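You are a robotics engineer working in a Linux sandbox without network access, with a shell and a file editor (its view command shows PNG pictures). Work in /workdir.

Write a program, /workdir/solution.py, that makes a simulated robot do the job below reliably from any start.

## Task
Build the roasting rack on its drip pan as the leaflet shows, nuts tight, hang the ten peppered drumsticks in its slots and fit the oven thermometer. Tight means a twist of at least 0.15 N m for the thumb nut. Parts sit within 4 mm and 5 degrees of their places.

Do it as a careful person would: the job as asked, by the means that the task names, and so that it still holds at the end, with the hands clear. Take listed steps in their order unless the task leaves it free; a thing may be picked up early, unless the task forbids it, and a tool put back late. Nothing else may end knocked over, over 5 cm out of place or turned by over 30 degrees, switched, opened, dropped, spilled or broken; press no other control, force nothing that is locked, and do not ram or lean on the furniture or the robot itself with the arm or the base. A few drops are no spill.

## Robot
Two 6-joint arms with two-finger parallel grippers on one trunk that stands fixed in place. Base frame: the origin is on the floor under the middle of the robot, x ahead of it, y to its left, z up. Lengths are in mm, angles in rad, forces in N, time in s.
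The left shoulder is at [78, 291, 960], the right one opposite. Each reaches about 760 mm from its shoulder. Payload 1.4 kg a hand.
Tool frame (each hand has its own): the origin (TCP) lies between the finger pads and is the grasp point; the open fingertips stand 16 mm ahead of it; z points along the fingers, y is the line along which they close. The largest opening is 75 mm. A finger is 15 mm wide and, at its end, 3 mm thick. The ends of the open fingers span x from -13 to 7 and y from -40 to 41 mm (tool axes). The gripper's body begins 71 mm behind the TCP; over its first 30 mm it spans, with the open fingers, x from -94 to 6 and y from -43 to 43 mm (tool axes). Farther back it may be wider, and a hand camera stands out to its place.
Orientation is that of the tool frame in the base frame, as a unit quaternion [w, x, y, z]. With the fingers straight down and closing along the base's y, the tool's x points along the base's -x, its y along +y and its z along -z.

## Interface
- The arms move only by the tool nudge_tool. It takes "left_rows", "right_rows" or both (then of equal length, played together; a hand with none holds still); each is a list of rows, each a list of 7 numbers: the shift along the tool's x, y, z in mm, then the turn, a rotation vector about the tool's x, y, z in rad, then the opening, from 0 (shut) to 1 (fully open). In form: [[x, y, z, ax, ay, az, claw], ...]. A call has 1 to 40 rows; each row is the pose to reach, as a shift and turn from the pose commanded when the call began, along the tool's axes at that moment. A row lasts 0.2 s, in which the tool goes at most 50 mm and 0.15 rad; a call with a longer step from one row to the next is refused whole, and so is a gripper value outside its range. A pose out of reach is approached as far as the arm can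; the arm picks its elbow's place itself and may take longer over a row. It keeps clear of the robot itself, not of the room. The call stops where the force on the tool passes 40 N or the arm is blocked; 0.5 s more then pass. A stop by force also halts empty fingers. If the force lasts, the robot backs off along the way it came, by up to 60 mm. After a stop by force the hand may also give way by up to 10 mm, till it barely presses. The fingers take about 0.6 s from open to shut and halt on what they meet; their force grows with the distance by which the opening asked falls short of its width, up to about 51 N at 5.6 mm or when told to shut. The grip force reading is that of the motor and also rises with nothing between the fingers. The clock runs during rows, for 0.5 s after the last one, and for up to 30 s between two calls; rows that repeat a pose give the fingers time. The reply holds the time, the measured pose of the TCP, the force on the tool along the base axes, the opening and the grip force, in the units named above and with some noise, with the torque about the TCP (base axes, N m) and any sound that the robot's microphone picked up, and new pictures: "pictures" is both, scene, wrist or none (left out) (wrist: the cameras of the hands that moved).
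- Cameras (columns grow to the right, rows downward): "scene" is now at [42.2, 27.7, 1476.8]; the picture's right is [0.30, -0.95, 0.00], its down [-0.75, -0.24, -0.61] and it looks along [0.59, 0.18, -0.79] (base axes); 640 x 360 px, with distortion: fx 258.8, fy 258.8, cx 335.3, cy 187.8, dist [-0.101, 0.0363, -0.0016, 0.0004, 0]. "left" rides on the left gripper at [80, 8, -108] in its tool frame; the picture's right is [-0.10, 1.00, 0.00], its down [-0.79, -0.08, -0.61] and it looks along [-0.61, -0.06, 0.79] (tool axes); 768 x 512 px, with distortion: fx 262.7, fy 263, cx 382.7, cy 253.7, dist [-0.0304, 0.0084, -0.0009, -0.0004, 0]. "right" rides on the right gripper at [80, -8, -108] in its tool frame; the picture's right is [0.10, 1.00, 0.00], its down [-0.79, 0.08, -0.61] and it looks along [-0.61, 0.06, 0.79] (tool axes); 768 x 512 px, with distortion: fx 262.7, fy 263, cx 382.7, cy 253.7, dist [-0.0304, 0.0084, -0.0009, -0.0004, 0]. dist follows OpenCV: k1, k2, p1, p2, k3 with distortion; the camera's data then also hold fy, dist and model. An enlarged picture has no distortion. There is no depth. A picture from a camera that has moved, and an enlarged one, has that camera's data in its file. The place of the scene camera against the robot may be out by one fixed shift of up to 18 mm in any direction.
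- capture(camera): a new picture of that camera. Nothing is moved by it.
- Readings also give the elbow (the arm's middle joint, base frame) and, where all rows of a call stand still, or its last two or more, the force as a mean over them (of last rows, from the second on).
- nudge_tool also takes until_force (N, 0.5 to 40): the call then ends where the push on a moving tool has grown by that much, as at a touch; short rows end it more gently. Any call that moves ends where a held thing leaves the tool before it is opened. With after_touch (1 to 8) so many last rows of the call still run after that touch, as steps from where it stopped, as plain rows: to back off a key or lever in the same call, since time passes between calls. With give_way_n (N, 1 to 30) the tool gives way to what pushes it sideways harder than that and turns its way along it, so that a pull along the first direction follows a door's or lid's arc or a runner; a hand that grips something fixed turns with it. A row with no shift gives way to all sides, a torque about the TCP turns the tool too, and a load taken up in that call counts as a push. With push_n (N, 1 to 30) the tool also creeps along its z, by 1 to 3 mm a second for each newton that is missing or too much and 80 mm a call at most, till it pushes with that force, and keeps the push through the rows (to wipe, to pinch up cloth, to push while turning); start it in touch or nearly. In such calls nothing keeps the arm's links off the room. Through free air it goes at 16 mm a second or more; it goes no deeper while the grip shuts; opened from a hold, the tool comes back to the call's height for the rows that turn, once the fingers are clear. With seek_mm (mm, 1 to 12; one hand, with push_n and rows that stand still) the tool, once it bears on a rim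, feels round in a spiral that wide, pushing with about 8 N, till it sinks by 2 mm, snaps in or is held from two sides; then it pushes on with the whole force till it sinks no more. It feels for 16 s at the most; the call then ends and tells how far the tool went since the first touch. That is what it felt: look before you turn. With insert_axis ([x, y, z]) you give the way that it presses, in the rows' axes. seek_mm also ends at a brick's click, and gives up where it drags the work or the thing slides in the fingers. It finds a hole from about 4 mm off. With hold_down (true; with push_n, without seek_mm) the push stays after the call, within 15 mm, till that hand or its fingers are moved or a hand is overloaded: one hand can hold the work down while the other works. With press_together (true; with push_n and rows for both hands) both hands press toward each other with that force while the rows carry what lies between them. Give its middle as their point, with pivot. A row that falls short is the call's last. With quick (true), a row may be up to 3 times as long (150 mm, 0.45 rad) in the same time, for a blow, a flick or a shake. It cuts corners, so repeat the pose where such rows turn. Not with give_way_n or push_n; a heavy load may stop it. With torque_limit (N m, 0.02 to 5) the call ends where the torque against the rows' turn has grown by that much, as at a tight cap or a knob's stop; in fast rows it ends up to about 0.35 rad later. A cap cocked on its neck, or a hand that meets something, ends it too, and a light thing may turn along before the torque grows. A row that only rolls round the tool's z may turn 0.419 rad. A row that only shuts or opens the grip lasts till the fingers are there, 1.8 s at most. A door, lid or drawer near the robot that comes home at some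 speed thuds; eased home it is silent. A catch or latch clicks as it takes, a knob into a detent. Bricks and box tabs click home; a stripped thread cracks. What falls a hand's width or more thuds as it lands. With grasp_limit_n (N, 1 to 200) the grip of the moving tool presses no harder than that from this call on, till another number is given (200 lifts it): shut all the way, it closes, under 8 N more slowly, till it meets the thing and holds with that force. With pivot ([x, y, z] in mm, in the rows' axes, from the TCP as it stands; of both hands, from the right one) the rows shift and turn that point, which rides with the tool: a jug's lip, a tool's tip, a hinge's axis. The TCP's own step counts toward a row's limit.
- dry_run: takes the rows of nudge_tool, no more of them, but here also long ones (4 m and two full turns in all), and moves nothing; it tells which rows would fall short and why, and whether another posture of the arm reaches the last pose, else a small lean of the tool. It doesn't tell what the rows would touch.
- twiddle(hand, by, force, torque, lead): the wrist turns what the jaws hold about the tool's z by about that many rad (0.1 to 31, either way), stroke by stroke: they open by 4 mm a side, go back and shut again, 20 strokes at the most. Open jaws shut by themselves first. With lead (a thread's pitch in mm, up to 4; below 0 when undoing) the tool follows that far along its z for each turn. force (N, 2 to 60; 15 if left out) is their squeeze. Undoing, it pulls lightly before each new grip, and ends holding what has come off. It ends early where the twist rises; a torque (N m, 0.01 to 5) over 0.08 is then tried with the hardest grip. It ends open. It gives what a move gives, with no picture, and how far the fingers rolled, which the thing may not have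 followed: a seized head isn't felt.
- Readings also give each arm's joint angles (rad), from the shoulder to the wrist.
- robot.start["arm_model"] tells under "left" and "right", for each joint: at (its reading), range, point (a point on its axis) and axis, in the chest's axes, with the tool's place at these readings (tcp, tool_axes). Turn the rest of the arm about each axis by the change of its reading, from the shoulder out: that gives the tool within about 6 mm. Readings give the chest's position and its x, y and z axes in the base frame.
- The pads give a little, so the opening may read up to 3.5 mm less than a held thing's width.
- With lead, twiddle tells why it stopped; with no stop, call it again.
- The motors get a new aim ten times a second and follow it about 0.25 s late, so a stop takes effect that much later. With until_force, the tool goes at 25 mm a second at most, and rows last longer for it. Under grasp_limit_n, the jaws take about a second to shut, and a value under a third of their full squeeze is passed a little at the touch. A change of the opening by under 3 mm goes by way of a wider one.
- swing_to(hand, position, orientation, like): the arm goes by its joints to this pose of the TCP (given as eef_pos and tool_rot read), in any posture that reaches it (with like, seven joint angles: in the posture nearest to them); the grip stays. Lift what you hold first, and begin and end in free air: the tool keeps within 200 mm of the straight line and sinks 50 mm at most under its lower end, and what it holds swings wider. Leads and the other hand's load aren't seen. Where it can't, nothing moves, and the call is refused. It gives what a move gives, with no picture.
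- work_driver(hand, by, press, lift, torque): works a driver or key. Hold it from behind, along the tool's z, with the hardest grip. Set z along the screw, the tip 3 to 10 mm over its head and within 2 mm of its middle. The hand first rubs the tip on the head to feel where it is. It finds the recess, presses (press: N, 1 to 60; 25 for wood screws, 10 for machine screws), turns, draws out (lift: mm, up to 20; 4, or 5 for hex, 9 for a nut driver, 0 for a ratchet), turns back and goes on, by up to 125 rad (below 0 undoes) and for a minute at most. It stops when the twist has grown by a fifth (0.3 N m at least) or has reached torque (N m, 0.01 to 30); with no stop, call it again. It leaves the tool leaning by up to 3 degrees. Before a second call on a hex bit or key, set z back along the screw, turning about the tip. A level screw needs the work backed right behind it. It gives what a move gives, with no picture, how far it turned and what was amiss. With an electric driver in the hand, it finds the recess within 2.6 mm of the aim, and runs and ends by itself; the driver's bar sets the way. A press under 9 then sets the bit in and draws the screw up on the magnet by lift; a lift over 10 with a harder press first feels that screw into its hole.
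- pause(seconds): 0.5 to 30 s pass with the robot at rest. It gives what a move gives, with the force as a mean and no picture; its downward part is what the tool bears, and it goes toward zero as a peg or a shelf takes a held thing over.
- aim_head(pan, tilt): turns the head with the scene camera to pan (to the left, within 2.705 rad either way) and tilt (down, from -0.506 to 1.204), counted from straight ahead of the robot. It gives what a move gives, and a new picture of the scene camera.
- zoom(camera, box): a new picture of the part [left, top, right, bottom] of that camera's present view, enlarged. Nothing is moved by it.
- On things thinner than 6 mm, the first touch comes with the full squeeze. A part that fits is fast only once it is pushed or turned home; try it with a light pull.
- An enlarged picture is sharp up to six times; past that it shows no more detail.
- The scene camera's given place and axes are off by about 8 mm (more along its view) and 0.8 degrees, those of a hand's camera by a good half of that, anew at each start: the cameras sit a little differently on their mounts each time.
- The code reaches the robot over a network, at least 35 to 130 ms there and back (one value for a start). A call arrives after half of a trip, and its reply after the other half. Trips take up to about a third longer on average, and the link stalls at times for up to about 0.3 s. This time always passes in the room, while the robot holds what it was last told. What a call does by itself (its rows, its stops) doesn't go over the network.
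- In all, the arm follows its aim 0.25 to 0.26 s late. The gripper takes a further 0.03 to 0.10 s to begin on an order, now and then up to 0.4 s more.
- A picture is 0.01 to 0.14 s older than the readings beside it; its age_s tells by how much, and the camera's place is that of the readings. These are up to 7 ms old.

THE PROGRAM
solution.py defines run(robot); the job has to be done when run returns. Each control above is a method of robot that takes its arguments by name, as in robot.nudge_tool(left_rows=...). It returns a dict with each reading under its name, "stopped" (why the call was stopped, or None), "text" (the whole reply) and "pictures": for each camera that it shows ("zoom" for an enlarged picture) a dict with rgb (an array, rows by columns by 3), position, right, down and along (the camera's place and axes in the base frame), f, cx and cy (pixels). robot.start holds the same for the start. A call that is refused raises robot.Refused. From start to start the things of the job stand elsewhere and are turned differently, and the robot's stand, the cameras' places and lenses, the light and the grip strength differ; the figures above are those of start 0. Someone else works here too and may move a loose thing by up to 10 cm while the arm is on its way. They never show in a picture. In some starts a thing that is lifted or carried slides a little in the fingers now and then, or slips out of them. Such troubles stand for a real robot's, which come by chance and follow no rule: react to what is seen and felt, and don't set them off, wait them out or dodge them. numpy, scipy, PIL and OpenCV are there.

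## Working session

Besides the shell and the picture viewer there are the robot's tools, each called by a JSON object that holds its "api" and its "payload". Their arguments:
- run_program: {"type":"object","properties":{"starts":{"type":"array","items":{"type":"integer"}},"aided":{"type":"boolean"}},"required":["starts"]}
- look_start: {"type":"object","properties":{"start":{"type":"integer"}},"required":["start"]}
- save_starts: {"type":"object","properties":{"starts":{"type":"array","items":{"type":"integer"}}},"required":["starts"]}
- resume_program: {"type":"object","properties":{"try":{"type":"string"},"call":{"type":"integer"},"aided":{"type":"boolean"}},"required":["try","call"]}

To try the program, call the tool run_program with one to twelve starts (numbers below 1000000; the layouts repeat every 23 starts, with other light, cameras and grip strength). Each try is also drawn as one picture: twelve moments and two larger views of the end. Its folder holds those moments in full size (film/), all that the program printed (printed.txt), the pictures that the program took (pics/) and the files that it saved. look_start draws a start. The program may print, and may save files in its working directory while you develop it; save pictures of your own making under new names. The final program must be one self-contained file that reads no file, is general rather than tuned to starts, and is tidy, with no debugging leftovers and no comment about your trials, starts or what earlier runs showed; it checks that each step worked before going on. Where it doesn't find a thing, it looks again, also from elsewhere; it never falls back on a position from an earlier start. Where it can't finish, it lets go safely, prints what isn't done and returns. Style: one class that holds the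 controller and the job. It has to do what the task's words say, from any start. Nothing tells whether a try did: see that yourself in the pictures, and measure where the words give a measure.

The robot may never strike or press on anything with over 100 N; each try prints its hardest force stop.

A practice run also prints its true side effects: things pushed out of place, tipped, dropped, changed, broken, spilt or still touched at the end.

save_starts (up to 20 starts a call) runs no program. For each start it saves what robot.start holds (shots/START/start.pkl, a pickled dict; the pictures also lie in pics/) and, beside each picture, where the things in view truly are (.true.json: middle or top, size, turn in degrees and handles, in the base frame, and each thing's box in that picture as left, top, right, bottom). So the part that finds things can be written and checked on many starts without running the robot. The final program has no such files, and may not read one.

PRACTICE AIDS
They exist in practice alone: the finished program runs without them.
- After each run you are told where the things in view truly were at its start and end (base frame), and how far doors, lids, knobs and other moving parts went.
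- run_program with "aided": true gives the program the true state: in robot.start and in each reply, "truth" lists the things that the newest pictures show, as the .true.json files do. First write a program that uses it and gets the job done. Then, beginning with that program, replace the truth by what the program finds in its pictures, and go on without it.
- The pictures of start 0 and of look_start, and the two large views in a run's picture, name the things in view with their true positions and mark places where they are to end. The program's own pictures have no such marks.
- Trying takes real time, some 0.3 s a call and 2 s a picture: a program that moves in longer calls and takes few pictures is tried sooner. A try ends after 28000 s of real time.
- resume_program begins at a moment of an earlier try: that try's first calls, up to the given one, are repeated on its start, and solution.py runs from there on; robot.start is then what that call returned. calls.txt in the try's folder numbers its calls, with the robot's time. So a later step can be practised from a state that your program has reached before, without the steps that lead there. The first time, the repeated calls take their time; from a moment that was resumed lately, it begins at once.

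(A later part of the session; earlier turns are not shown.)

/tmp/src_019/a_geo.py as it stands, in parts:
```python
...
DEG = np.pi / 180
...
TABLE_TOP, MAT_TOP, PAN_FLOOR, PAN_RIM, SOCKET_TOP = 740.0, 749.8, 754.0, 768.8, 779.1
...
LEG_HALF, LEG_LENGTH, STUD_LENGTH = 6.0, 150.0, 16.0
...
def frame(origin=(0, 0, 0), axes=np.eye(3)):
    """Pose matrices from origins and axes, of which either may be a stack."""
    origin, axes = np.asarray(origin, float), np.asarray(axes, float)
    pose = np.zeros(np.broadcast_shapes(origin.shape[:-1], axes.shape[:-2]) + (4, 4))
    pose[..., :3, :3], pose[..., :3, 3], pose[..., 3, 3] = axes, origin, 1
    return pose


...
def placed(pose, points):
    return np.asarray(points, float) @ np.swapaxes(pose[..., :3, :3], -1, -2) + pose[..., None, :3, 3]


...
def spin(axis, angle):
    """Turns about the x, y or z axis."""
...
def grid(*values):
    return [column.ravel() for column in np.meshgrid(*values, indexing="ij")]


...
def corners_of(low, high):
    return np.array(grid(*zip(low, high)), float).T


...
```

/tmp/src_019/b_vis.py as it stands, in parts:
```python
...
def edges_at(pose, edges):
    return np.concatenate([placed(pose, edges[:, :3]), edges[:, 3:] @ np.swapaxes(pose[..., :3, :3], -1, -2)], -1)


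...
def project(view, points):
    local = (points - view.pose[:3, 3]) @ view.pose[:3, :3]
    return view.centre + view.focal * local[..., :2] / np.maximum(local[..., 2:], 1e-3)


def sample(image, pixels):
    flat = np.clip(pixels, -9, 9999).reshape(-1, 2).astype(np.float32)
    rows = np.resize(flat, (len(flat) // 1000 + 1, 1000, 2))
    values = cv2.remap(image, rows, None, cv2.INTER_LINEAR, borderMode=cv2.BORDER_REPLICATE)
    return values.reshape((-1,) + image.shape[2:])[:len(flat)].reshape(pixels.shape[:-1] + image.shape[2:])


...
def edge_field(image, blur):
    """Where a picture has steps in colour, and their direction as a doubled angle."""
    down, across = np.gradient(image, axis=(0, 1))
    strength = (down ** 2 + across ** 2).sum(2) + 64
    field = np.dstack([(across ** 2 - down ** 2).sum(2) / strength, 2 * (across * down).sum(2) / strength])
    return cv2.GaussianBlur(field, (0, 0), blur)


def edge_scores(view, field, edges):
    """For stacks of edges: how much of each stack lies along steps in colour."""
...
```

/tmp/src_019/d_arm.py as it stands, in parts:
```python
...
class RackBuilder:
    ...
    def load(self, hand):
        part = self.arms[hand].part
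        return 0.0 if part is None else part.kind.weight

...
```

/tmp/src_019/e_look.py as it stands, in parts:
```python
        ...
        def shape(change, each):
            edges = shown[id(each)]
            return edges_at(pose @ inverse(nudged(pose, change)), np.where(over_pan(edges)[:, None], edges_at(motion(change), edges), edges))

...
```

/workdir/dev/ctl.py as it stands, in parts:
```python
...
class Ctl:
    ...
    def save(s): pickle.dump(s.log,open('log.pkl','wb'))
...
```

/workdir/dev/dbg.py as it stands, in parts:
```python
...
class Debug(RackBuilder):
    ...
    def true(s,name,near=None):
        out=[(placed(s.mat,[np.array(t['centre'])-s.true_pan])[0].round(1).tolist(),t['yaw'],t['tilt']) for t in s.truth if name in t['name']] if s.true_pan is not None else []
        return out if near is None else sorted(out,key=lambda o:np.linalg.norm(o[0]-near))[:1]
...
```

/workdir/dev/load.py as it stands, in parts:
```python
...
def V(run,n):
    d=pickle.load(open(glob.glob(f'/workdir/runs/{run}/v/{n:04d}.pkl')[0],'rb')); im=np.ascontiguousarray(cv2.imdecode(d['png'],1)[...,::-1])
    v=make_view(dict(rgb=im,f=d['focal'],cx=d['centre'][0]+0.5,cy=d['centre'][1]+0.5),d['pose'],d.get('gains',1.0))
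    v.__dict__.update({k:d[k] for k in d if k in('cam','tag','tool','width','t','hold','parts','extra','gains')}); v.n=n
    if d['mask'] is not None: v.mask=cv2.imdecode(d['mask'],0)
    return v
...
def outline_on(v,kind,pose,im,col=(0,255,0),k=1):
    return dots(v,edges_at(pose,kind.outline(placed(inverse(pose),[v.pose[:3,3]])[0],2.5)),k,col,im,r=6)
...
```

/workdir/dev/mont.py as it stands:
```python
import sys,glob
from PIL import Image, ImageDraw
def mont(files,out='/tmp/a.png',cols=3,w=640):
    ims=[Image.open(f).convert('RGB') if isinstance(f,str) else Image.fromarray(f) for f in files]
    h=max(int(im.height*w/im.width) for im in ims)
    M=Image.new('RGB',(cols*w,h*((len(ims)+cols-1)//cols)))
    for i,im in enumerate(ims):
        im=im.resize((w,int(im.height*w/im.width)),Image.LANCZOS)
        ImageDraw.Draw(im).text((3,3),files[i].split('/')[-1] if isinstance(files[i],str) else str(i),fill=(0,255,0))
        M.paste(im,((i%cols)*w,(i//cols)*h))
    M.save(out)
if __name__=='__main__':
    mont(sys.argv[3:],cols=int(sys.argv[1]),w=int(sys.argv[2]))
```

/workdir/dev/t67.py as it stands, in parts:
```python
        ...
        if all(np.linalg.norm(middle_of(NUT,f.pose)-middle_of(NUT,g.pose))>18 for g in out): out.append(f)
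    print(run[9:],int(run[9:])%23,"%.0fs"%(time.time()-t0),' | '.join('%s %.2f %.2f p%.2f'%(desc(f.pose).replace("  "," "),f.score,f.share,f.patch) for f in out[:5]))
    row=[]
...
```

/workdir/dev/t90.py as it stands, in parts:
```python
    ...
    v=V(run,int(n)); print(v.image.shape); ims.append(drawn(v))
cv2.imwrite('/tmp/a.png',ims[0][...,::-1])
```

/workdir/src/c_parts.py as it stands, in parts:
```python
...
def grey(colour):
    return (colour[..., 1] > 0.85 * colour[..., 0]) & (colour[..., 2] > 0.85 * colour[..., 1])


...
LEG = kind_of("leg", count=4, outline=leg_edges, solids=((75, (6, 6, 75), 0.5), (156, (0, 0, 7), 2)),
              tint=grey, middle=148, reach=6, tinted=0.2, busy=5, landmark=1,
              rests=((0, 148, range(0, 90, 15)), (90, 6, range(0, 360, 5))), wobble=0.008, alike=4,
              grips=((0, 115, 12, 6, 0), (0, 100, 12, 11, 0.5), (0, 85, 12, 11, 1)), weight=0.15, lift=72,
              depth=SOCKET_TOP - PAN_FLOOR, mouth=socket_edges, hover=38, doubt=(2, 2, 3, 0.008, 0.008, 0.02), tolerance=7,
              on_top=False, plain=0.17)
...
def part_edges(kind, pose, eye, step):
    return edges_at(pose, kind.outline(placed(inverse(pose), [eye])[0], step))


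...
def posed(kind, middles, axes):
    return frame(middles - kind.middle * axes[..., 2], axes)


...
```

```bash
cd /workdir; for r in runs/017* runs/018* runs/019* runs/020*; do echo "$r: $(grep -m1 'stock leg' $r/log.txt | cut -c1-220)"; done; python - <<'E'
import json
for s in (0,5):
    for t in json.load(open(f'/workdir/shots/{s}/pics/000_scene.true.json'))['things']:
        if 'drum' not in t['name']: print(s,t)
E
```

```text
runs/017_start23: [17 15s] stock leg [  30.8 -400.1  897.8] t0 y71 [ -34.  -400.4  897.7] t0 y111 [  30.5 -335.   897.8] t0 y65 [ -33.8 -335.3  897.9] t0 y46
runs/017_start24: [14 16s] stock leg [ -34.8 -400.4  897.8] t0 y101 [  30.1 -335.3  897.8] t0 y71 [  29.9 -400.2  897.9] t0 y15 [ -34.5 -335.4  897.7] t1 y109
runs/017_start27: [14 16s] stock leg [ -33.9 -401.6  897.7] t1 y133 [  30.4 -400.9  897.8] t0 y-112 [  30.6 -336.1  897.8] t0 y110 [ -34.  -336.6  897.8] t0 y134
runs/017_start28: [17 15s] stock leg [  30.2 -400.6  897.8] t0 y78 [ -34.9 -400.5  897.8] t0 y105 [  29.9 -335.4  897.8] t0 y31 [ -35.1 -335.3  897.8] t0 y31
runs/017_start30: [17 15s] stock leg [ -33.9 -400.   897.6] t1 y109 [  30.6 -334.6  897.8] t0 y71 [  30.5 -399.8  897.8] t0 y58 [ -34.3 -334.8  897.8] t0 y96
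runs/017_start31: [14 16s] stock leg [ -34.3 -400.4  897.8] t0 y69 [  30.4 -335.   897.8] t0 y72 [ -34.4 -335.4  897.8] t0 y78 [  30.5 -400.1  897.8] t0 y66
runs/017_start32: [14 16s] stock leg [ -35.7 -400.1  897.8] t0 y78 [  29.3 -400.4  897.8] t0 y79 [  29.4 -335.1  897.8] t0 y75 [ -35.7 -335.   897.8] t0 y75
runs/017_start33: [17 16s] stock leg [ -35.2 -400.8  897.8] t0 y60 [  29.3 -400.8  897.9] t0 y-88 [  30.2 -335.7  897.9] t0 y73 [ -34.8 -335.9  897.8] t0 y92
runs/017_start35: [17 15s] stock leg [ -35.5 -400.   897.8] t0 y53 [  29.7 -335.3  897.8] t0 y85 [  29.6 -400.2  897.8] t0 y-77 [ -35.4 -334.8  897.8] t0 y70
runs/017_start39: [17 16s] stock leg [ -34.6 -400.4  897.8] t0 y70 [  30.3 -400.4  897.9] t0 y56 [  30.7 -335.2  897.8] t0 y66 [ -34.4 -335.2  897.8] t0 y75
runs/017_start40: [14 15s] stock leg [ -35.2 -400.7  897.8] t0 y110 [  29.8 -335.7  897.8] t0 y82 [  29.8 -400.7  897.8] t0 y97 [ -35.  -335.7  897.7] t0 y101
runs/017_start41: [17 15s] stock leg [  29.4 -400.7  897.8] t0 y-163 [  29.7 -336.1  897.7] t0 y132 [ -35.1 -336.2  897.7] t0 y131 [ -35.  -401.1  897.7] t1 y134
runs/018_start20: [13 13s] stock leg [  31.1 -334.8  897.8] t0 y83 [ -33.8 -400.   897.8] t0 y110 [ -33.5 -335.   897.7] t0 y118 [  31.1 -399.9  897.8] t0 y177
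runs/018_start21: [13 13s] stock leg [  30.8 -400.   897.8] t0 y-159 [ -33.9 -400.3  897.8] t0 y119 [  31.1 -335.   897.8] t0 y74 [ -33.9 -335.1  897.8] t0 y99
runs/018_start22: [19 13s] stock leg [  31.1 -399.2  897.8] t0 y24 [ -33.5 -399.4  897.7] t1 y118 [ -33.7 -334.   897.7] t1 y113 [  31.2 -334.1  897.8] t0 y95
runs/018_start48: [19 14s] stock leg [  32.3 -399.1  897.8] t0 y80 [ -32.8 -399.   897.7] t0 y106 [  32.  -333.8  897.9] t0 y46 [ -32.9 -333.8  897.8] t0 y59
runs/018_start49: [19 14s] stock leg [  32.1 -335.2  897.7] t0 y107 [ -32.3 -335.6  897.7] t1 y114 [ -32.4 -400.8  897.7] t1 y114 [  31.6 -400.   897.8] t0 y15
runs/018_start52: [19 14s] stock leg [  30.4 -334.1  897.8] t0 y87 [ -34.5 -399.2  897.7] t0 y138 [ -34.4 -334.1  897.7] t0 y128 [  30.2 -399.1  897.8] t0 y-163
runs/018_start54: [13 13s] stock leg [ -33.9 -399.9  897.8] t0 y87 [  31.3 -399.7  897.9] t0 y83 [  31.3 -334.8  897.8] t0 y65 [ -33.6 -334.8  897.8] t0 y80
runs/018_start57: [19 14s] stock leg [ -34.1 -399.8  897.8] t0 y133 [  31.2 -335.   897.8] t0 y78 [  31.  -400.   897.8] t0 y60 [ -34.2 -334.6  897.8] t0 y68
runs/018_start59: [13 14s] stock leg [ -33.8 -399.6  897.8] t0 y96 [  31.4 -334.5  897.8] t0 y75 [  31.1 -399.5  897.8] t0 y76 [ -33.4 -334.7  897.7] t0 y94
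runs/018_start60: [19 14s] stock leg [ -33.1 -399.9  897.8] t0 y99 [  32.1 -334.5  897.8] t0 y69 [  31.7 -399.8  897.8] t0 y26 [ -32.8 -334.8  897.7] t1 y113
runs/018_start61: [16 14s] stock leg [ -34.3 -400.   897.8] t0 y71 [  30.4 -400.   897.9] t0 y-129 [  30.5 -334.9  897.8] t0 y85 [ -34.3 -334.9  897.8] t0 y91
runs/018_start65: [13 14s] stock leg [  31.3 -399.8  897.9] t0 y128 [ -33.  -400.1  897.8] t0 y90 [ -32.8 -335.   897.8] t0 y97 [  31.7 -334.8  897.8] t0 y70
runs/019_start16: 
runs/020_start46: [16 13s] stock leg [  30.  -400.3  897.7] t0 y167 [ -34.6 -400.5  897.7] t0 y156 [  30.  -335.5  897.9] t0 y-88 [ -34.6 -335.8  897.8] t0 y-94
runs/020_start50: [13 13s] stock leg [ -33.1 -399.1  897.6] t1 y125 [  31.6 -398.8  897.8] t0 y80 [ -33.  -334.2  897.7] t0 y107 [  31.8 -334.1  897.7] t0 y121
runs/020_start51: [16 13s] stock leg [  30.8 -399.8  897.8] t0 y-141 [ -34.1 -399.7  897.7] t0 y137 [  30.9 -334.7  897.8] t0 y-28 [ -34.3 -334.9  897.9] t0 y-93
runs/020_start53: [16 13s] stock leg [  31.3 -398.8  897.8] t0 y92 [ -33.4 -398.8  897.6] t1 y122 [  31.1 -333.6  897.9] t0 y44 [ -33.8 -333.8  897.8] t0 y-166
runs/020_start55: [13 14s] stock leg [ -34.1 -399.1  897.8] t0 y96 [  30.8 -334.   897.8] t0 y80 [  30.8 -399.2  897.8] t0 y88 [ -34.4 -334.1  897.8] t0 y98
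runs/020_start56: [16 14s] stock leg [ -34.3 -399.7  897.8] t0 y38 [  30.8 -399.8  898. ] t0 y42 [ -24.3 -410.1  897.7] t0 y129 [  31.1 -335.   897.8] t0 y89
runs/020_start58: [16 15s] stock leg [  31.1 -400.2  897.8] t0 y52 [ -33.7 -400.5  897.7] t0 y83
runs/020_start62: [13 14s] stock leg [ -33.9 -399.4  897.8] t0 y165 [  30.7 -399.3  897.8] t0 y-133 [ -33.4 -334.8  897.8] t0 y133 [  31.4 -334.4  897.8] t0 y83
runs/020_start63: [19 13s] stock leg [  31.9 -335.   897.8] t0 y91 [  31.9 -400.   897.9] t0 y52 [ -33.1 -400.2  897.8] t0 y89 [ -33.1 -335.1  897.7] t0 y108
runs/020_start64: [13 13s] stock leg [ -34.3 -334.9  897.7] t0 y145 [  30.8 -334.8  897.7] t0 y147 [ -34.2 -399.9  897.6] t1 y131 [  29.7 -399.1  897.8] t0 y-110
runs/020_start77: [19 13s] stock leg [ -33.7 -400.   897.8] t0 y50 [  31.2 -334.9  897.8] t0 y82 [  31.3 -400.   897.8] t0 y71
runs/020_start88: [19 14s] stock leg [ -33.8 -400.1  897.8] t0 y83 [  31.  -400.   897.9] t0 y-19 [  31.6 -335.   897.9] t0 y73 [ -33.7 -335.1  897.8] t0 y78
0 {'name': 'rack leg', 'centre': [405.0, -205.0, 833.0], 'size': [12.0, 12.0, 166.0], 'yaw': -90.0, 'tilt': 0, 'foot_top_z': [750.0, 916.0], 'box': [444, 233, 466, 260]}
0 {'name': 'rack leg', 'centre': [405.0, -270.0, 833.0], 'size': [12.0, 12.0, 166.0], 'yaw': -90.0, 'tilt': 0, 'foot_top_z': [750.0, 916.0], 'box': [465, 240, 493, 266]}
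0 {'name': 'rack leg', 'centre': [470.0, -205.0, 833.0], 'size': [12.0, 12.0, 166.0], 'yaw': -90.0, 'tilt': 0, 'foot_top_z': [750.0, 916.0], 'box': [445, 212, 466, 241]}
0 {'name': 'rack leg', 'centre': [470.0, -270.0, 833.0], 'size': [12.0, 12.0, 166.0], 'yaw': -90.0, 'tilt': 0, 'foot_top_z': [750.0, 916.0], 'box': [466, 219, 491, 246]}
0 {'name': 'slotted plate', 'centre': [440.0, 495.0, 777.0], 'size': [140.0, 316.0, 30.0], 'yaw': -90.0, 'tilt': 0, 'foot_top_z': [762.0, 792.0], 'box': [201, 158, 280, 238]}
0 {'name': 'oven thermometer', 'centre': [635.0, -286.0, 784.0], 'size': [44.0, 44.0, 80.0], 'yaw': -63.0, 'tilt': 163, 'foot_top_z': [737.0, 831.0], 'box': [465, 191, 480, 214]}
5 {'name': 'rack leg', 'centre': [455.0, -205.0, 833.0], 'size': [12.0, 12.0, 166.0], 'yaw': -90.0, 'tilt': 0, 'foot_top_z': [750.0, 916.0], 'box': [408, 156, 426, 191]}
5 {'name': 'rack leg', 'centre': [455.0, -270.0, 833.0], 'size': [12.0, 12.0, 166.0], 'yaw': -90.0, 'tilt': 0, 'foot_top_z': [750.0, 916.0], 'box': [432, 156, 454, 192]}
5 {'name': 'rack leg', 'centre': [520.0, -205.0, 833.0], 'size': [12.0, 12.0, 166.0], 'yaw': -90.0, 'tilt': 0, 'foot_top_z': [750.0, 916.0], 'box': [405, 134, 422, 172]}
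5 {'name': 'rack leg', 'centre': [520.0, -270.0, 833.0], 'size': [12.0, 12.0, 166.0], 'yaw': -90.0, 'tilt': 0, 'foot_top_z': [750.0, 916.0], 'box': [428, 134, 448, 172]}
5 {'name': 'slotted plate', 'centre': [490.0, 495.0, 777.0], 'size': [140.0, 316.0, 30.0], 'yaw': -90.0, 'tilt': 0, 'foot_top_z': [762.0, 792.0], 'box': [116, 133, 193, 229]}
5 {'name': 'oven thermometer', 'centre': [289.0, -444.0, 780.0], 'size': [44.0, 44.0, 80.0], 'yaw': 160.0, 'tilt': 180, 'foot_top_z': [740.0, 820.0], 'box': [499, 241, 524, 261]}grep: runs/019_start16/log.txt: No such file or directory
```

```bash
cd /workdir/dev; cat > t92.py <<'E'
from load import *
import os
out=[]
for r in sorted(glob.glob('/workdir/runs/0[12][0789]_start*')):
    run=os.path.basename(r)
    if run[:3] not in('017','018','020') or not os.path.exists(r+'/v'): continue
    for f in sorted(glob.glob(r+'/v/*.pkl')):
        if os.path.getsize(f)<150000: continue
        d=pickle.load(open(f,'rb'))
        if d['cam']=='scene' and d['tag'] in('','leg','nut'):
            im=cv2.imdecode(d['png'],1)
            if im.shape[1]>700: out.append((run,int(f[-8:-4]),d['tag'],im.shape[1]))
pickle.dump(out,open('/tmp/panos.pkl','wb')); print(len(out)); print([o for o in out if o[2]=='leg'])
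E
time python t92.py
```

```text
129
[('017_start27', 184, 'leg', 1567), ('017_start41', 76, 'leg', 1725), ('020_start51', 257, 'leg', 1707), ('020_start51', 298, 'leg', 1705), ('020_start51', 321, 'leg', 1705), ('020_start51', 352, 'leg', 1706), ('020_start51', 391, 'leg', 1706), ('020_start51', 441, 'leg', 1703), ('020_start56', 237, 'leg', 1576), ('020_start56', 250, 'leg', 1575), ('020_start56', 263, 'leg', 1575), ('020_start56', 276, 'leg', 1575), ('020_start56', 308, 'leg', 1576), ('020_start56', 327, 'leg', 1575), ('020_start56', 403, 'leg', 1575), ('020_start56', 449, 'leg', 1574), ('020_start56', 496, 'leg', 1574), ('020_start56', 560, 'leg', 1574), ('020_start56', 583, 'leg', 1575), ('020_start56', 612, 'leg', 1575), ('020_start56', 647, 'leg', 1575), ('020_start56', 724, 'leg', 1575), ('020_start56', 747, 'leg', 1575), ('020_start58', 53, 'leg', 1586), ('020_start58', 110, 'leg', 1539), ('020_start58', 136, 'leg', 1541), ('020_start58', 155, 'leg', 1541), ('020_start58', 179, 'leg', 1541), ('020_start58', 198, 'leg', 1541), ('020_start58', 211, 'leg', 1541), ('020_start77', 59, 'leg', 2040), ('020_start77', 121, 'leg', 2040), ('020_start77', 202, 'leg', 2040), ('020_start77', 241, 'leg', 2039)]
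real	0m4.197s
user	0m2.962s
sys	0m0.321s
```

```bash
cd /workdir/dev; cat > t93.py <<'E'
from load import *
ims=[]
H=frame([[x,y,MAT_TOP] for x in(-35,30) for y in(-335,-400)])
for run,n in [('020_start56',16),('020_start58',16),('020_start77',19),('020_start51',257),('020_start51',298),('020_start56',237)]:
    v=V(run,n); px=project(v,corners_of((-70,-440,750),(60,-300,925))); lo=np.maximum(px.min(0),0).astype(int); hi=px.max(0).astype(int)
    im=v.image[lo[1]:hi[1],lo[0]:hi[0]]; im=cv2.resize(im,(600,500),interpolation=cv2.INTER_CUBIC); cv2.putText(im,'%s %d'%(run,n),(10,22),0,0.7,(0,255,0),2); ims.append(im)
from PIL import Image
Image.fromarray(np.vstack([np.hstack(ims[:3]),np.hstack(ims[3:])])).save('/tmp/a.png')
E
python t93.py
```

```text
(no output)
```

View /tmp/a.png

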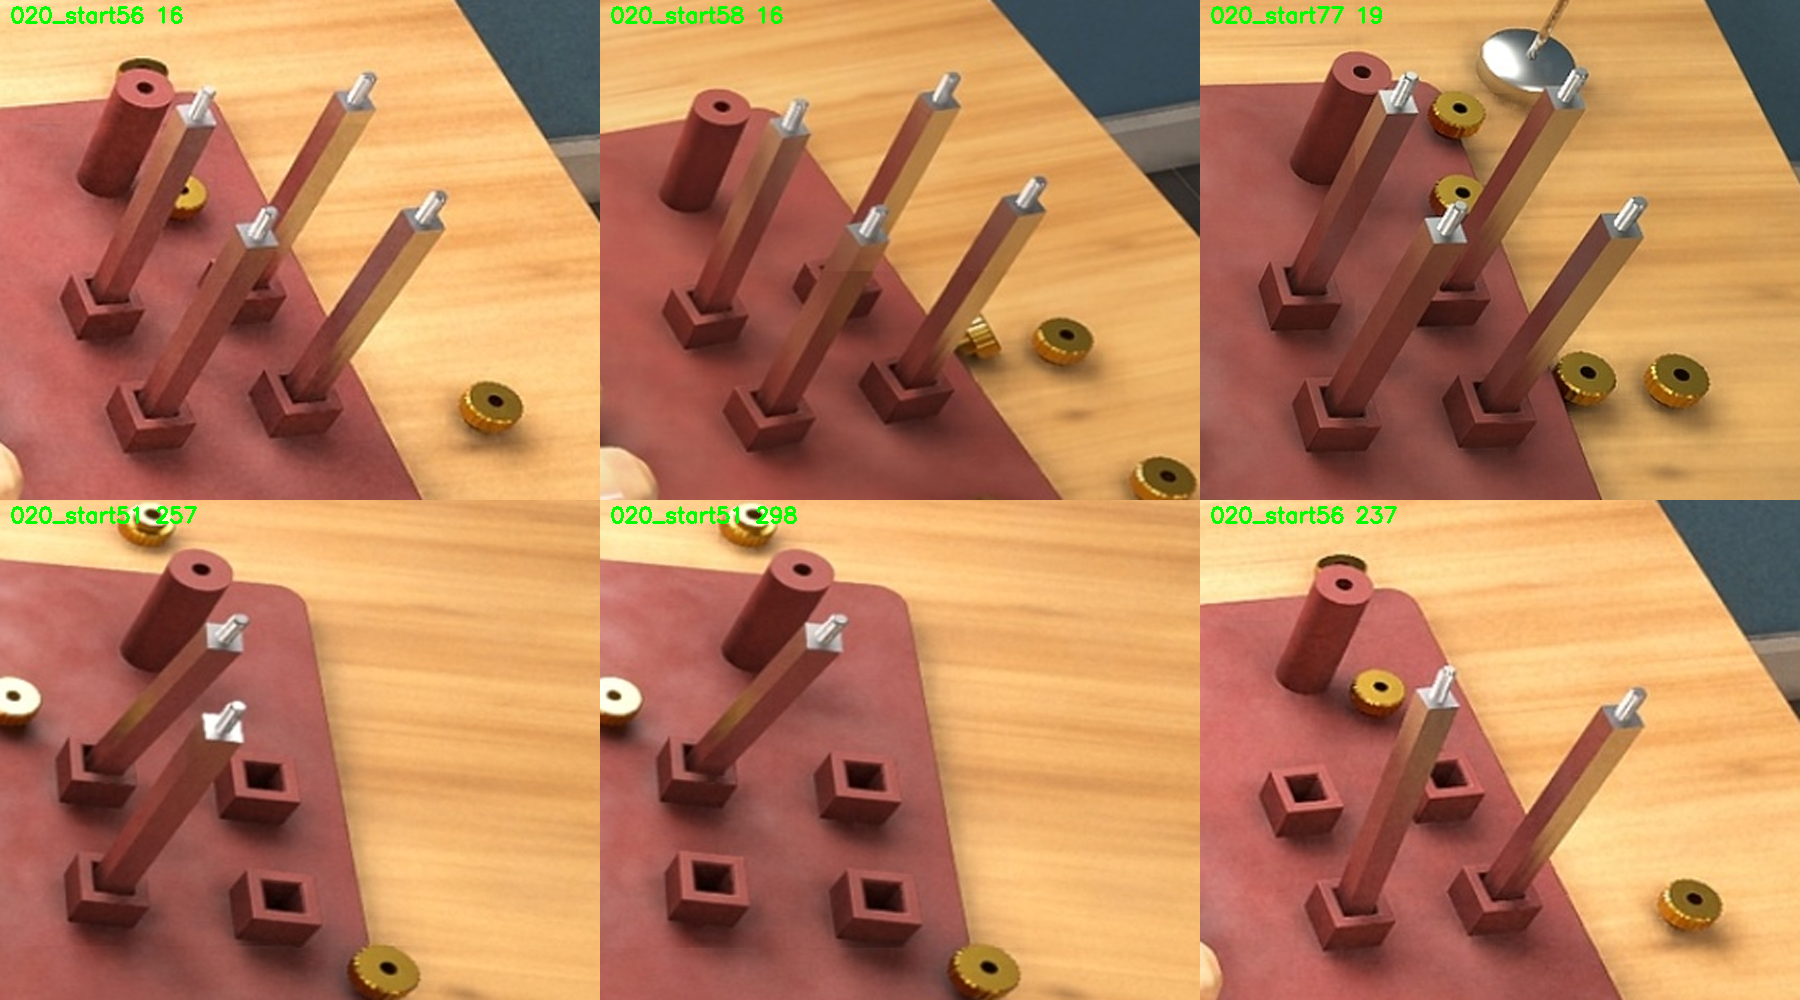

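```bash
cd /workdir/dev; cat > t94.py <<'E'
from load import *
H=frame([[x,y,MAT_TOP] for x in(-35,30) for y in(-335,-400)])
def top_score(view, pose):
    edges = part_edges(LEG, pose, view.pose[:3, 3], 1.5)
    edges = edges[edges[:, 2] > pose[2, 3] + LEG_LENGTH - 1]
    shifts = np.array(grid(*[np.arange(-6, 6.1, 0.5)] * 2, [0])).T
    e = edge_scores(view, edge_field(view.soft, 1.0), edges_at(frame(shifts), edges))
    face = placed(pose, np.array(grid((-4,0,4),(-4,0,4),[LEG_LENGTH])).T)
    g = grey(sample(view.soft, project(view, face + shifts[:, None]))+4).mean(1)
    k=np.argmax(e*g); return e[k],g[k],shifts[k]
rs=np.random.default_rng(0)
P=pickle.load(open('/tmp/panos.pkl','rb')); pres=[];ab=[]
for run,n,tag,w in P:
    v=V(run,n); r=[top_score(v,h) for h in H]
    if tag=='': pres+=[(a*b,run,n) for a,b,c in r]
    elif tag=='nut': ab+=[(a*b,run,n) for a,b,c in r]
    else: print(run,n,['%.2f %.2f'%(a,b) for a,b,c in r])
print('present',sorted(pres)[:10]); print('absent',sorted(ab)[::-1][:10])
E
time python t94.py
```

```text
017_start27 184 ['0.11 0.00', '0.03 0.00', '-0.11 0.00', '0.00 0.00']
017_start41 76 ['0.04 0.00', '0.45 1.00', '0.48 1.00', '0.45 1.00']
020_start51 257 ['0.47 1.00', '-0.01 0.00', '0.07 0.22', '0.01 0.00']
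020_start51 298 ['0.01 0.00', '-0.02 0.00', '0.05 0.22', '0.01 0.00']
020_start51 321 ['0.01 0.00', '-0.01 0.00', '0.06 0.00', '0.01 0.00']
020_start51 352 ['0.01 0.00', '-0.01 0.00', '0.07 0.00', '0.02 0.00']
020_start51 391 ['0.00 0.00', '-0.01 0.00', '0.00 0.00', '0.01 0.00']
020_start51 441 ['0.00 0.00', '0.00 0.00', '0.08 0.00', '-0.01 0.00']
020_start56 237 ['-0.02 0.00', '0.41 1.00', '-0.05 0.00', '-0.01 0.00']
020_start56 250 ['-0.05 0.00', '0.43 1.00', '-0.02 0.00', '-0.01 0.00']
020_start56 263 ['-0.03 0.00', '0.43 1.00', '-0.04 0.00', '-0.01 0.00']
020_start56 276 ['-0.04 0.00', '0.43 1.00', '-0.04 0.00', '-0.01 0.00']
020_start56 308 ['-0.03 0.00', '0.43 1.00', '-0.05 0.00', '0.02 0.00']
020_start56 327 ['-0.05 0.00', '0.42 1.00', '-0.05 0.00', '-0.01 0.00']
020_start56 403 ['0.40 1.00', '0.02 0.00', '-0.03 0.00', '-0.00 0.00']
020_start56 449 ['-0.02 0.00', '-0.01 0.00', '-0.07 0.00', '-0.01 0.00']
020_start56 496 ['-0.03 0.00', '-0.02 0.00', '-0.05 0.00', '-0.00 0.00']
020_start56 560 ['-0.03 0.00', '-0.01 0.00', '-0.03 0.00', '-0.02 0.00']
020_start56 583 ['-0.02 0.00', '-0.01 0.00', '-0.04 0.00', '0.00 0.00']
020_start56 612 ['-0.03 0.00', '-0.01 0.00', '-0.03 0.00', '0.00 0.00']
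020_start56 647 ['-0.04 0.00', '-0.02 0.00', '-0.04 0.00', '-0.00 0.00']
020_start56 724 ['-0.03 0.00', '-0.00 0.00', '-0.05 0.00', '-0.01 0.00']
020_start56 747 ['-0.02 0.00', '-0.01 0.00', '-0.01 0.00', '-0.01 0.00']
020_start58 53 ['0.39 1.00', '0.39 1.00', '0.38 1.00', '0.38 1.00']
020_start58 110 ['0.04 0.11', '0.01 0.00', '0.04 0.00', '0.04 0.00']
020_start58 136 ['0.02 0.00', '0.01 0.00', '0.04 0.00', '0.10 0.11']
020_start58 155 ['0.02 0.00', '0.01 0.00', '0.03 0.00', '0.10 0.11']
020_start58 179 ['0.02 0.00', '0.01 0.00', '0.04 0.00', '0.11 0.11']
020_start58 198 ['0.03 0.00', '0.01 0.00', '0.03 0.00', '0.04 0.00']
020_start58 211 ['0.02 0.00', '0.02 0.00', '0.04 0.00', '0.04 0.00']
020_start77 59 ['0.46 1.00', '0.46 1.00', '0.43 1.00', '0.36 1.00']
020_start77 121 ['0.47 1.00', '0.46 1.00', '0.07 0.00', '0.37 1.00']
020_start77 202 ['0.48 1.00', '0.01 0.00', '0.05 0.00', '0.39 1.00']
020_start77 241 ['0.50 1.00', '0.02 0.00', '0.06 0.00', '0.05 0.22']
present [(np.float64(0.29654774325423516), '017_start31', 14), (np.float64(0.31931644223432615), '020_start62', 13), (np.float64(0.3265671492623219), '018_start65', 13), (np.float64(0.34002041427701285), '017_start39', 17), (np.float64(0.3401961131357227), '018_start65', 13), (np.float64(0.3731272070999987), '018_start59', 13), (np.float64(0.3741139038352077), '020_start58', 16), (np.float64(0.3751084568760439), '017_start39', 17), (np.float64(0.37583173626014205), '017_start31', 14), (np.float64(0.3769278588976153), '018_start65', 13)]
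absent [(np.float64(0.012448554053732838), '020_start77', 304), (np.float64(0.009667351744607965), '018_start54', 245), (np.float64(0.003851741023967325), '018_start22', 276), (np.float64(-0.0), '020_start88', 246), (np.float64(0.0), '020_start88', 246), (np.float64(0.0), '020_start88', 246), (np.float64(0.0), '020_start88', 246), (np.float64(-0.0), '020_start77', 865), (np.float64(0.0), '020_start77', 865), (np.float64(-0.0), '020_start77', 865)]
real	1m18.185s
user	1m14.593s
sys	0m3.751s
```

```bash
cd /workdir/dev; cat > t93.py <<'E'
from load import *
ims=[]
def L(m,y): return posed(LEG,np.array(m,float),spin(2,y*DEG)@spin(1,90*DEG))
for run,n,ps in [('020_start58',155,[L((334,144.2,746.2),-177),L((-94.2,-426.6,755.5),-17),L((189.1,-454.7,746),-36)]),('020_start56',237,[L((340.6,204.3,746.1),-167),frame((170.4,-567,740)),frame((-14,-554,740))])]:
    v=V(run,n); im=v.image.copy()
    for p in ps: outline_on(v,LEG,p,im)
    ims.append(cv2.resize(im,(1550,int(im.shape[0]*1550/im.shape[1]))))
from PIL import Image
Image.fromarray(np.vstack(ims)).save('/tmp/a.png')
E
python t93.py
```

```text
(no output)
```

View /tmp/a.png

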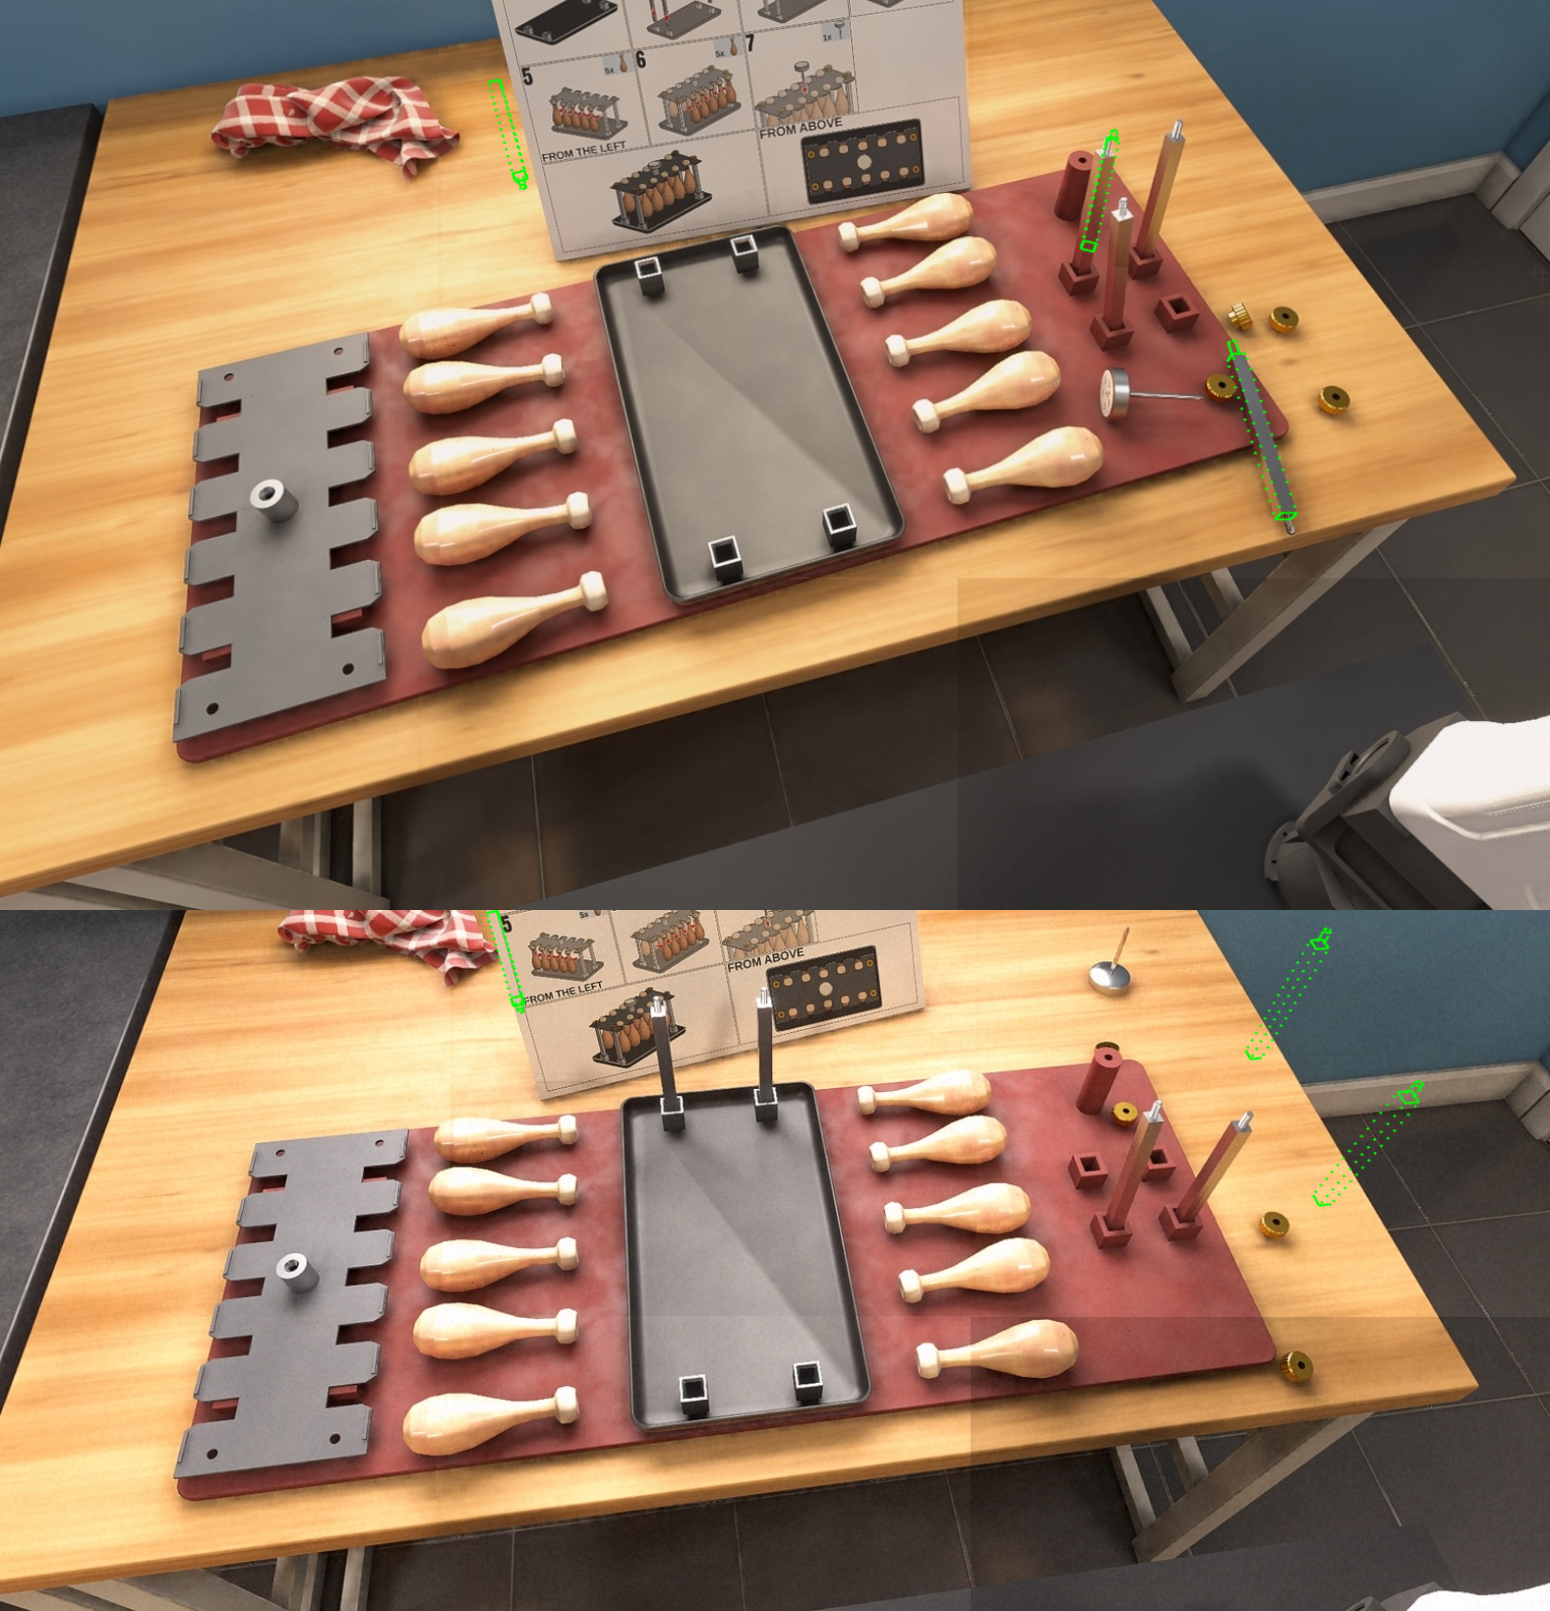

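```bash
cd /workdir; for r in 017_start27 017_start41; do echo == $r; grep -E "stock leg|STEP leg|PICK.*leg|picked|RECOVER|close|PAN|hand found" runs/$r/log.txt | head -24 | cut -c1-200; done; echo; grep -H "close False" runs/01[4-9]*/log.txt runs/020*/log.txt | cut -c1-200
```

```text
== 017_start27
[5 11s] PAN [0. 0.] 0.00
[14 16s] stock leg [ -33.9 -401.6  897.7] t1 y133 [  30.4 -400.9  897.8] t0 y-112 [  30.6 -336.1  897.8] t0 y110 [ -34.  -336.6  897.8] t0 y134
[40 102s] STEP leg (np.float64(143.0), np.float64(45.0), 754.0)
[40 102s] PICK right leg [  30.4 -400.9  897.8] t0 y-112 at 115.0 d6 h-1 l20 r0 -> [-143.  -45.  754.] t0 h90 l20 r0
[43 107s]   close True [  44.  -388.8  893.3] t4 y90
[43 107s]   picked False right [  26.9 -401.7  928.5] F [-5.5  0.7  0.6] w 27.5
[43 107s] PICK right leg [ -33.9 -401.6  897.7] t1 y133 at 115.0 d6 h0 l20 r0 -> [-143.  -45.  754.] t0 h90 l20 r0
[46 110s]   close True [ -34.5 -401.4  898.5] t0 y142
[50 118s]   picked True right [ -37.1 -399.9  941.5] F [-1.  -1.1 -4.1] w 11.3
[64 143s] PICK left leg [-143.  -45.  902.] t0 y0 at 115.0 d6 h-90 l29 r0 -> [143.  45. 754.] t0 h0 l29 r0
[68 154s]   close True [-142.9  -44.8  902. ] t0 y178
[72 164s]   picked True left [-141.7  -41.9  945.3] F [ 0.2  0.7 -3.8] w 11.3
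[98 209s] STEP leg (np.float64(143.0), np.float64(-45.0), 754.0)
[98 209s] PICK right leg [ -34.  -336.6  897.8] t0 y134 at 115.0 d6 h0 l20 r0 -> [-143.  -45.  754.] t0 h90 l20 r0
[102 221s]   close True [ -35.3 -336.3  898.7] t0 y84
[107 232s]   picked True right [ -37.4 -334.9  942.2] F [ 0.5  0.2 -3.4] w 11.3
[121 255s] PICK left leg [-143.  -45.  902.] t0 y0 at 115.0 d6 h-90 l40 r0 -> [143. -45. 754.] t0 h0 l40 r0
[125 266s]   close True [-143.   -44.6  901.8] t0 y173
[129 275s]   picked True left [-142.9  -40.9  945.5] F [-0.9 -0.4 -4.5] w 11.3
[145 298s] STEP leg (np.float64(-143.0), np.float64(45.0), 754.0)
[145 298s] PICK right leg [  30.6 -336.1  897.8] t0 y110 at 115.0 d6 h0 l30 r0 -> [-143.   45.  754.] t0 h90 l29 r0
[149 311s]   close True [  29.5 -336.   898.7] t0 y79
[153 320s]   picked True right [  25.9 -337.8  941. ] F [-0.1  0.7 -4.1] w 11.3
[169 343s] STEP leg (np.float64(-143.0), np.float64(-45.0), 754.0)
== 017_start41
[5 10s] PAN [0. 0.] 0.00
[17 15s] stock leg [  29.4 -400.7  897.8] t0 y-163 [  29.7 -336.1  897.7] t0 y132 [ -35.1 -336.2  897.7] t0 y131 [ -35.  -401.1  897.7] t1 y134
[41 95s] STEP leg (np.float64(143.0), np.float64(45.0), 754.0)
[41 95s] PICK right leg [  29.4 -400.7  897.8] t0 y-163 at 115.0 d6 h1 l20 r0 -> [-143.  -45.  754.] t0 h90 l20 r0
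[45 100s]   close True [  28.2 -390.3  900.2] t4 y120
[50 112s] RECOVER <run_path>.Trouble: the fingers shut to 0.0 mm on a leg ['insist', 'fit', 'fit', 'push_in', 'bring', 'pick_up', 'pick_up']
[53 118s] STEP leg (np.float64(143.0), np.float64(45.0), 754.0)
[53 118s] PICK right leg [ -35.1 -336.2  897.7] t0 y131 at 115.0 d6 h0 l20 r0 -> [-143.  -45.  754.] t0 h90 l20 r0
[57 124s]   close True [ -40.3 -326.8  904.3] t5 y139
[57 124s]   picked False right [ -38.7 -335.3  914.3] F [4.6 0.6 9.9] w 28.1
[57 124s] PICK left leg [ -40.3 -326.8  904.3] t5 y139 at 115.0 d6 h-84 l43 r3 -> [143.  45. 754.] t0 h0 l40 r0
[63 140s] RECOVER <run_path>.Trouble: a leg is no longer where it was ['insist', 'fit', 'fit', 'push_in', 'bring', 'pick_up', 'pick_up', 'close_look', 'close_look']
[64 148s] STEP leg (np.float64(143.0), np.float64(45.0), 754.0)
[76 151s] stock leg [  28.2 -390.3  900.2] t4 y120 [  29.7 -336.1  897.7] t0 y132 [ -35.  -401.1  897.7] t1 y134 [206.4 -23.  746. ] t90 y91
[76 151s] PICK right leg [ -35.  -401.1  897.7] t1 y134 at 115.0 d6 h0 l20 r0 -> [-143.  -45.  754.] t0 h90 l20 r0
[80 161s]   close True [ -44.  -399.3  899.5] t2 y152
[86 176s]   picked True right [ -46.2 -399.7  943.3] F [-3.2  1.4 -4.9] w 11.2
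[100 198s] PICK left leg [-143.  -45.  902.] t0 y0 at 115.0 d6 h-90 l20 r0 -> [143.  45. 754.] t0 h0 l20 r0
[104 210s]   close True [-143.   -45.7  900.2] t0 y88
[110 224s]   picked True left [-143.6  -47.   946.1] F [ 1.2  1.2 -4.2] w 11.1
[125 242s] STEP leg (np.float64(143.0), np.float64(-45.0), 754.0)
[125 242s] PICK right leg [  29.7 -336.1  897.7] t0 y132 at 115.0 d6 h0 l40 r0 -> [143. -45. 754.] t0 h0 l40 r0
[130 254s]   close True [  25.9 -333.3  895.7] t1 y116
[134 264s]   picked True right [  23.4 -338.1  940.9] F [ 0.9 -0.1 -3.1] w 11.2

runs/018_start21/log.txt:[478 1022s]   close False [ -88.6 -302.   760.4] t3 y77
runs/018_start21/log.txt:[509 1071s]   close False [-113.9 -455.6  751.7] t45 y-85
runs/018_start21/log.txt:[665 1466s]   close False [ -88.8 -299.6  761. ] t1 y104
runs/018_start49/log.txt:[617 1302s]   close False [-191.5 -292.9  752.1] t44 y58
runs/018_start49/log.txt:[665 1359s]   close False [-201.8 -318.2  752.3] t50 y179
runs/018_start49/log.txt:[672 1382s]   close False [-200.3 -293.   751.8] t87 y-1
runs/018_start59/log.txt:[299 603s]   close False [-119.6 -330.5  760. ] t1 y-59
runs/020_start46/log.txt:[595 1338s]   close False [ -64.9 -461.5  749.8] t9 y-98
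runs/020_start51/log.txt:[496 840s]   close False [ -4.1 402.4 762.9] t0 y-29
runs/020_start51/log.txt:[588 998s]   close False [-116.9 -295.8  765.5] t1 y143
runs/020_start55/log.txt:[462 1019s]   close False [-118.2 -293.6  760.9] t2 y-145
runs/020_start55/log.txt:[1540 3399s]   close False [-192.1  -76.6  767.9] t65 y180
runs/020_start62/log.txt:[1270 2668s]   close False [332.9 211.3 762.3] t88 y110
runs/020_start63/log.txt:[243 417s]   close False [ -77.1 -301.5  760. ] t4 y175
runs/020_start88/log.txt:[1179 2486s]   close False [-141.  -224.7  768.5] t93 y85
```

```bash
cd /workdir; grep -h "RECOVER" runs/01[78]*/log.txt runs/020*/log.txt | sed -e 's/^.*RECOVER//' -e 's/<run_path>.Trouble://' -e "s/\[.*//" -e 's/[0-9.]* mm/N mm/' | sort | uniq -c | sort -rn; ls runs/020_start63; cat runs/020_start63/printed.txt | head; ls runs/020_start63/film | head -3
```

```text
     84   a drumstick sits N mm off its place 
     21   no leg is within reach 
     20   the fingers miss a nut 
     19   a drumstick is no longer where it was 
     18   no free way for the right arm 
     16   a leg is no longer where it was 
     14   no drumstick is in sight 
     13   no thermometer is within reach 
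     11   no drumstick is within reach 
      9   a nut is no longer where it was 
      8   a thermometer is no longer where it was 
      7   the left arm was stopped: stopped in row 14 (left hand): the held thing left the tool; the commanded pose is now the measured one 
      6   no nut is within reach 
      5   the pan has been pushed 
      5   a pose is out of the right arm's reach 
      4   the right arm was stopped: it cannot get there 
      4   no leg is in sight 
      4   a drumstick is not in its place 
      3   the left arm was stopped: stopped in row 12 (left hand): the held thing left the tool; the commanded pose is now the measured one 
      3   no free way for the left arm 
      2   the left arm was stopped: stopped in row 9 (left hand): the held thing left the tool; the commanded pose is now the measured one 
      2   the left arm was stopped: stopped in row 13 (left hand): the held thing left the tool; the commanded pose is now the measured one 
      2   the left arm was stopped: stopped in row 10 (left hand): the held thing left the tool; the commanded pose is now the measured one 
      2   the fingers shut to N mm on a thermometer 
      2   the fingers shut to N mm on a leg 
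      2   a pose is out of the left arm's reach 
      2   a plate sits N mm off its place 
      2   a nut is not in its place 
      2   a nut does not go into its place 
      1   there is no room to lift a drumstick 
      1   the right arm was stopped: stopped in row 3 (right hand): the held thing left the tool; the commanded pose is now the measured one 
      1   the mat has been moved 
      1   the fingers shut to N mm on a nut 
      1   the fingers shut to N mm on a drumstick 
      1   no nut is in sight 
      1   a thermometer sits N mm off its place 
      1   a thermometer is not in its place 
      1   a leg slipped out of the fingers 
      1   a leg does not go into its place 
calls.txt
cp_hung.txt
cp_nuts.txt
cp_plate.txt
film
film.png
log.txt
pics
printed.txt
solution.py
v
The rack is built, with its nuts tight, the drumsticks hung and the thermometer fitted.
[]
00_0s.png
01_269s.png
02_849s.png
```

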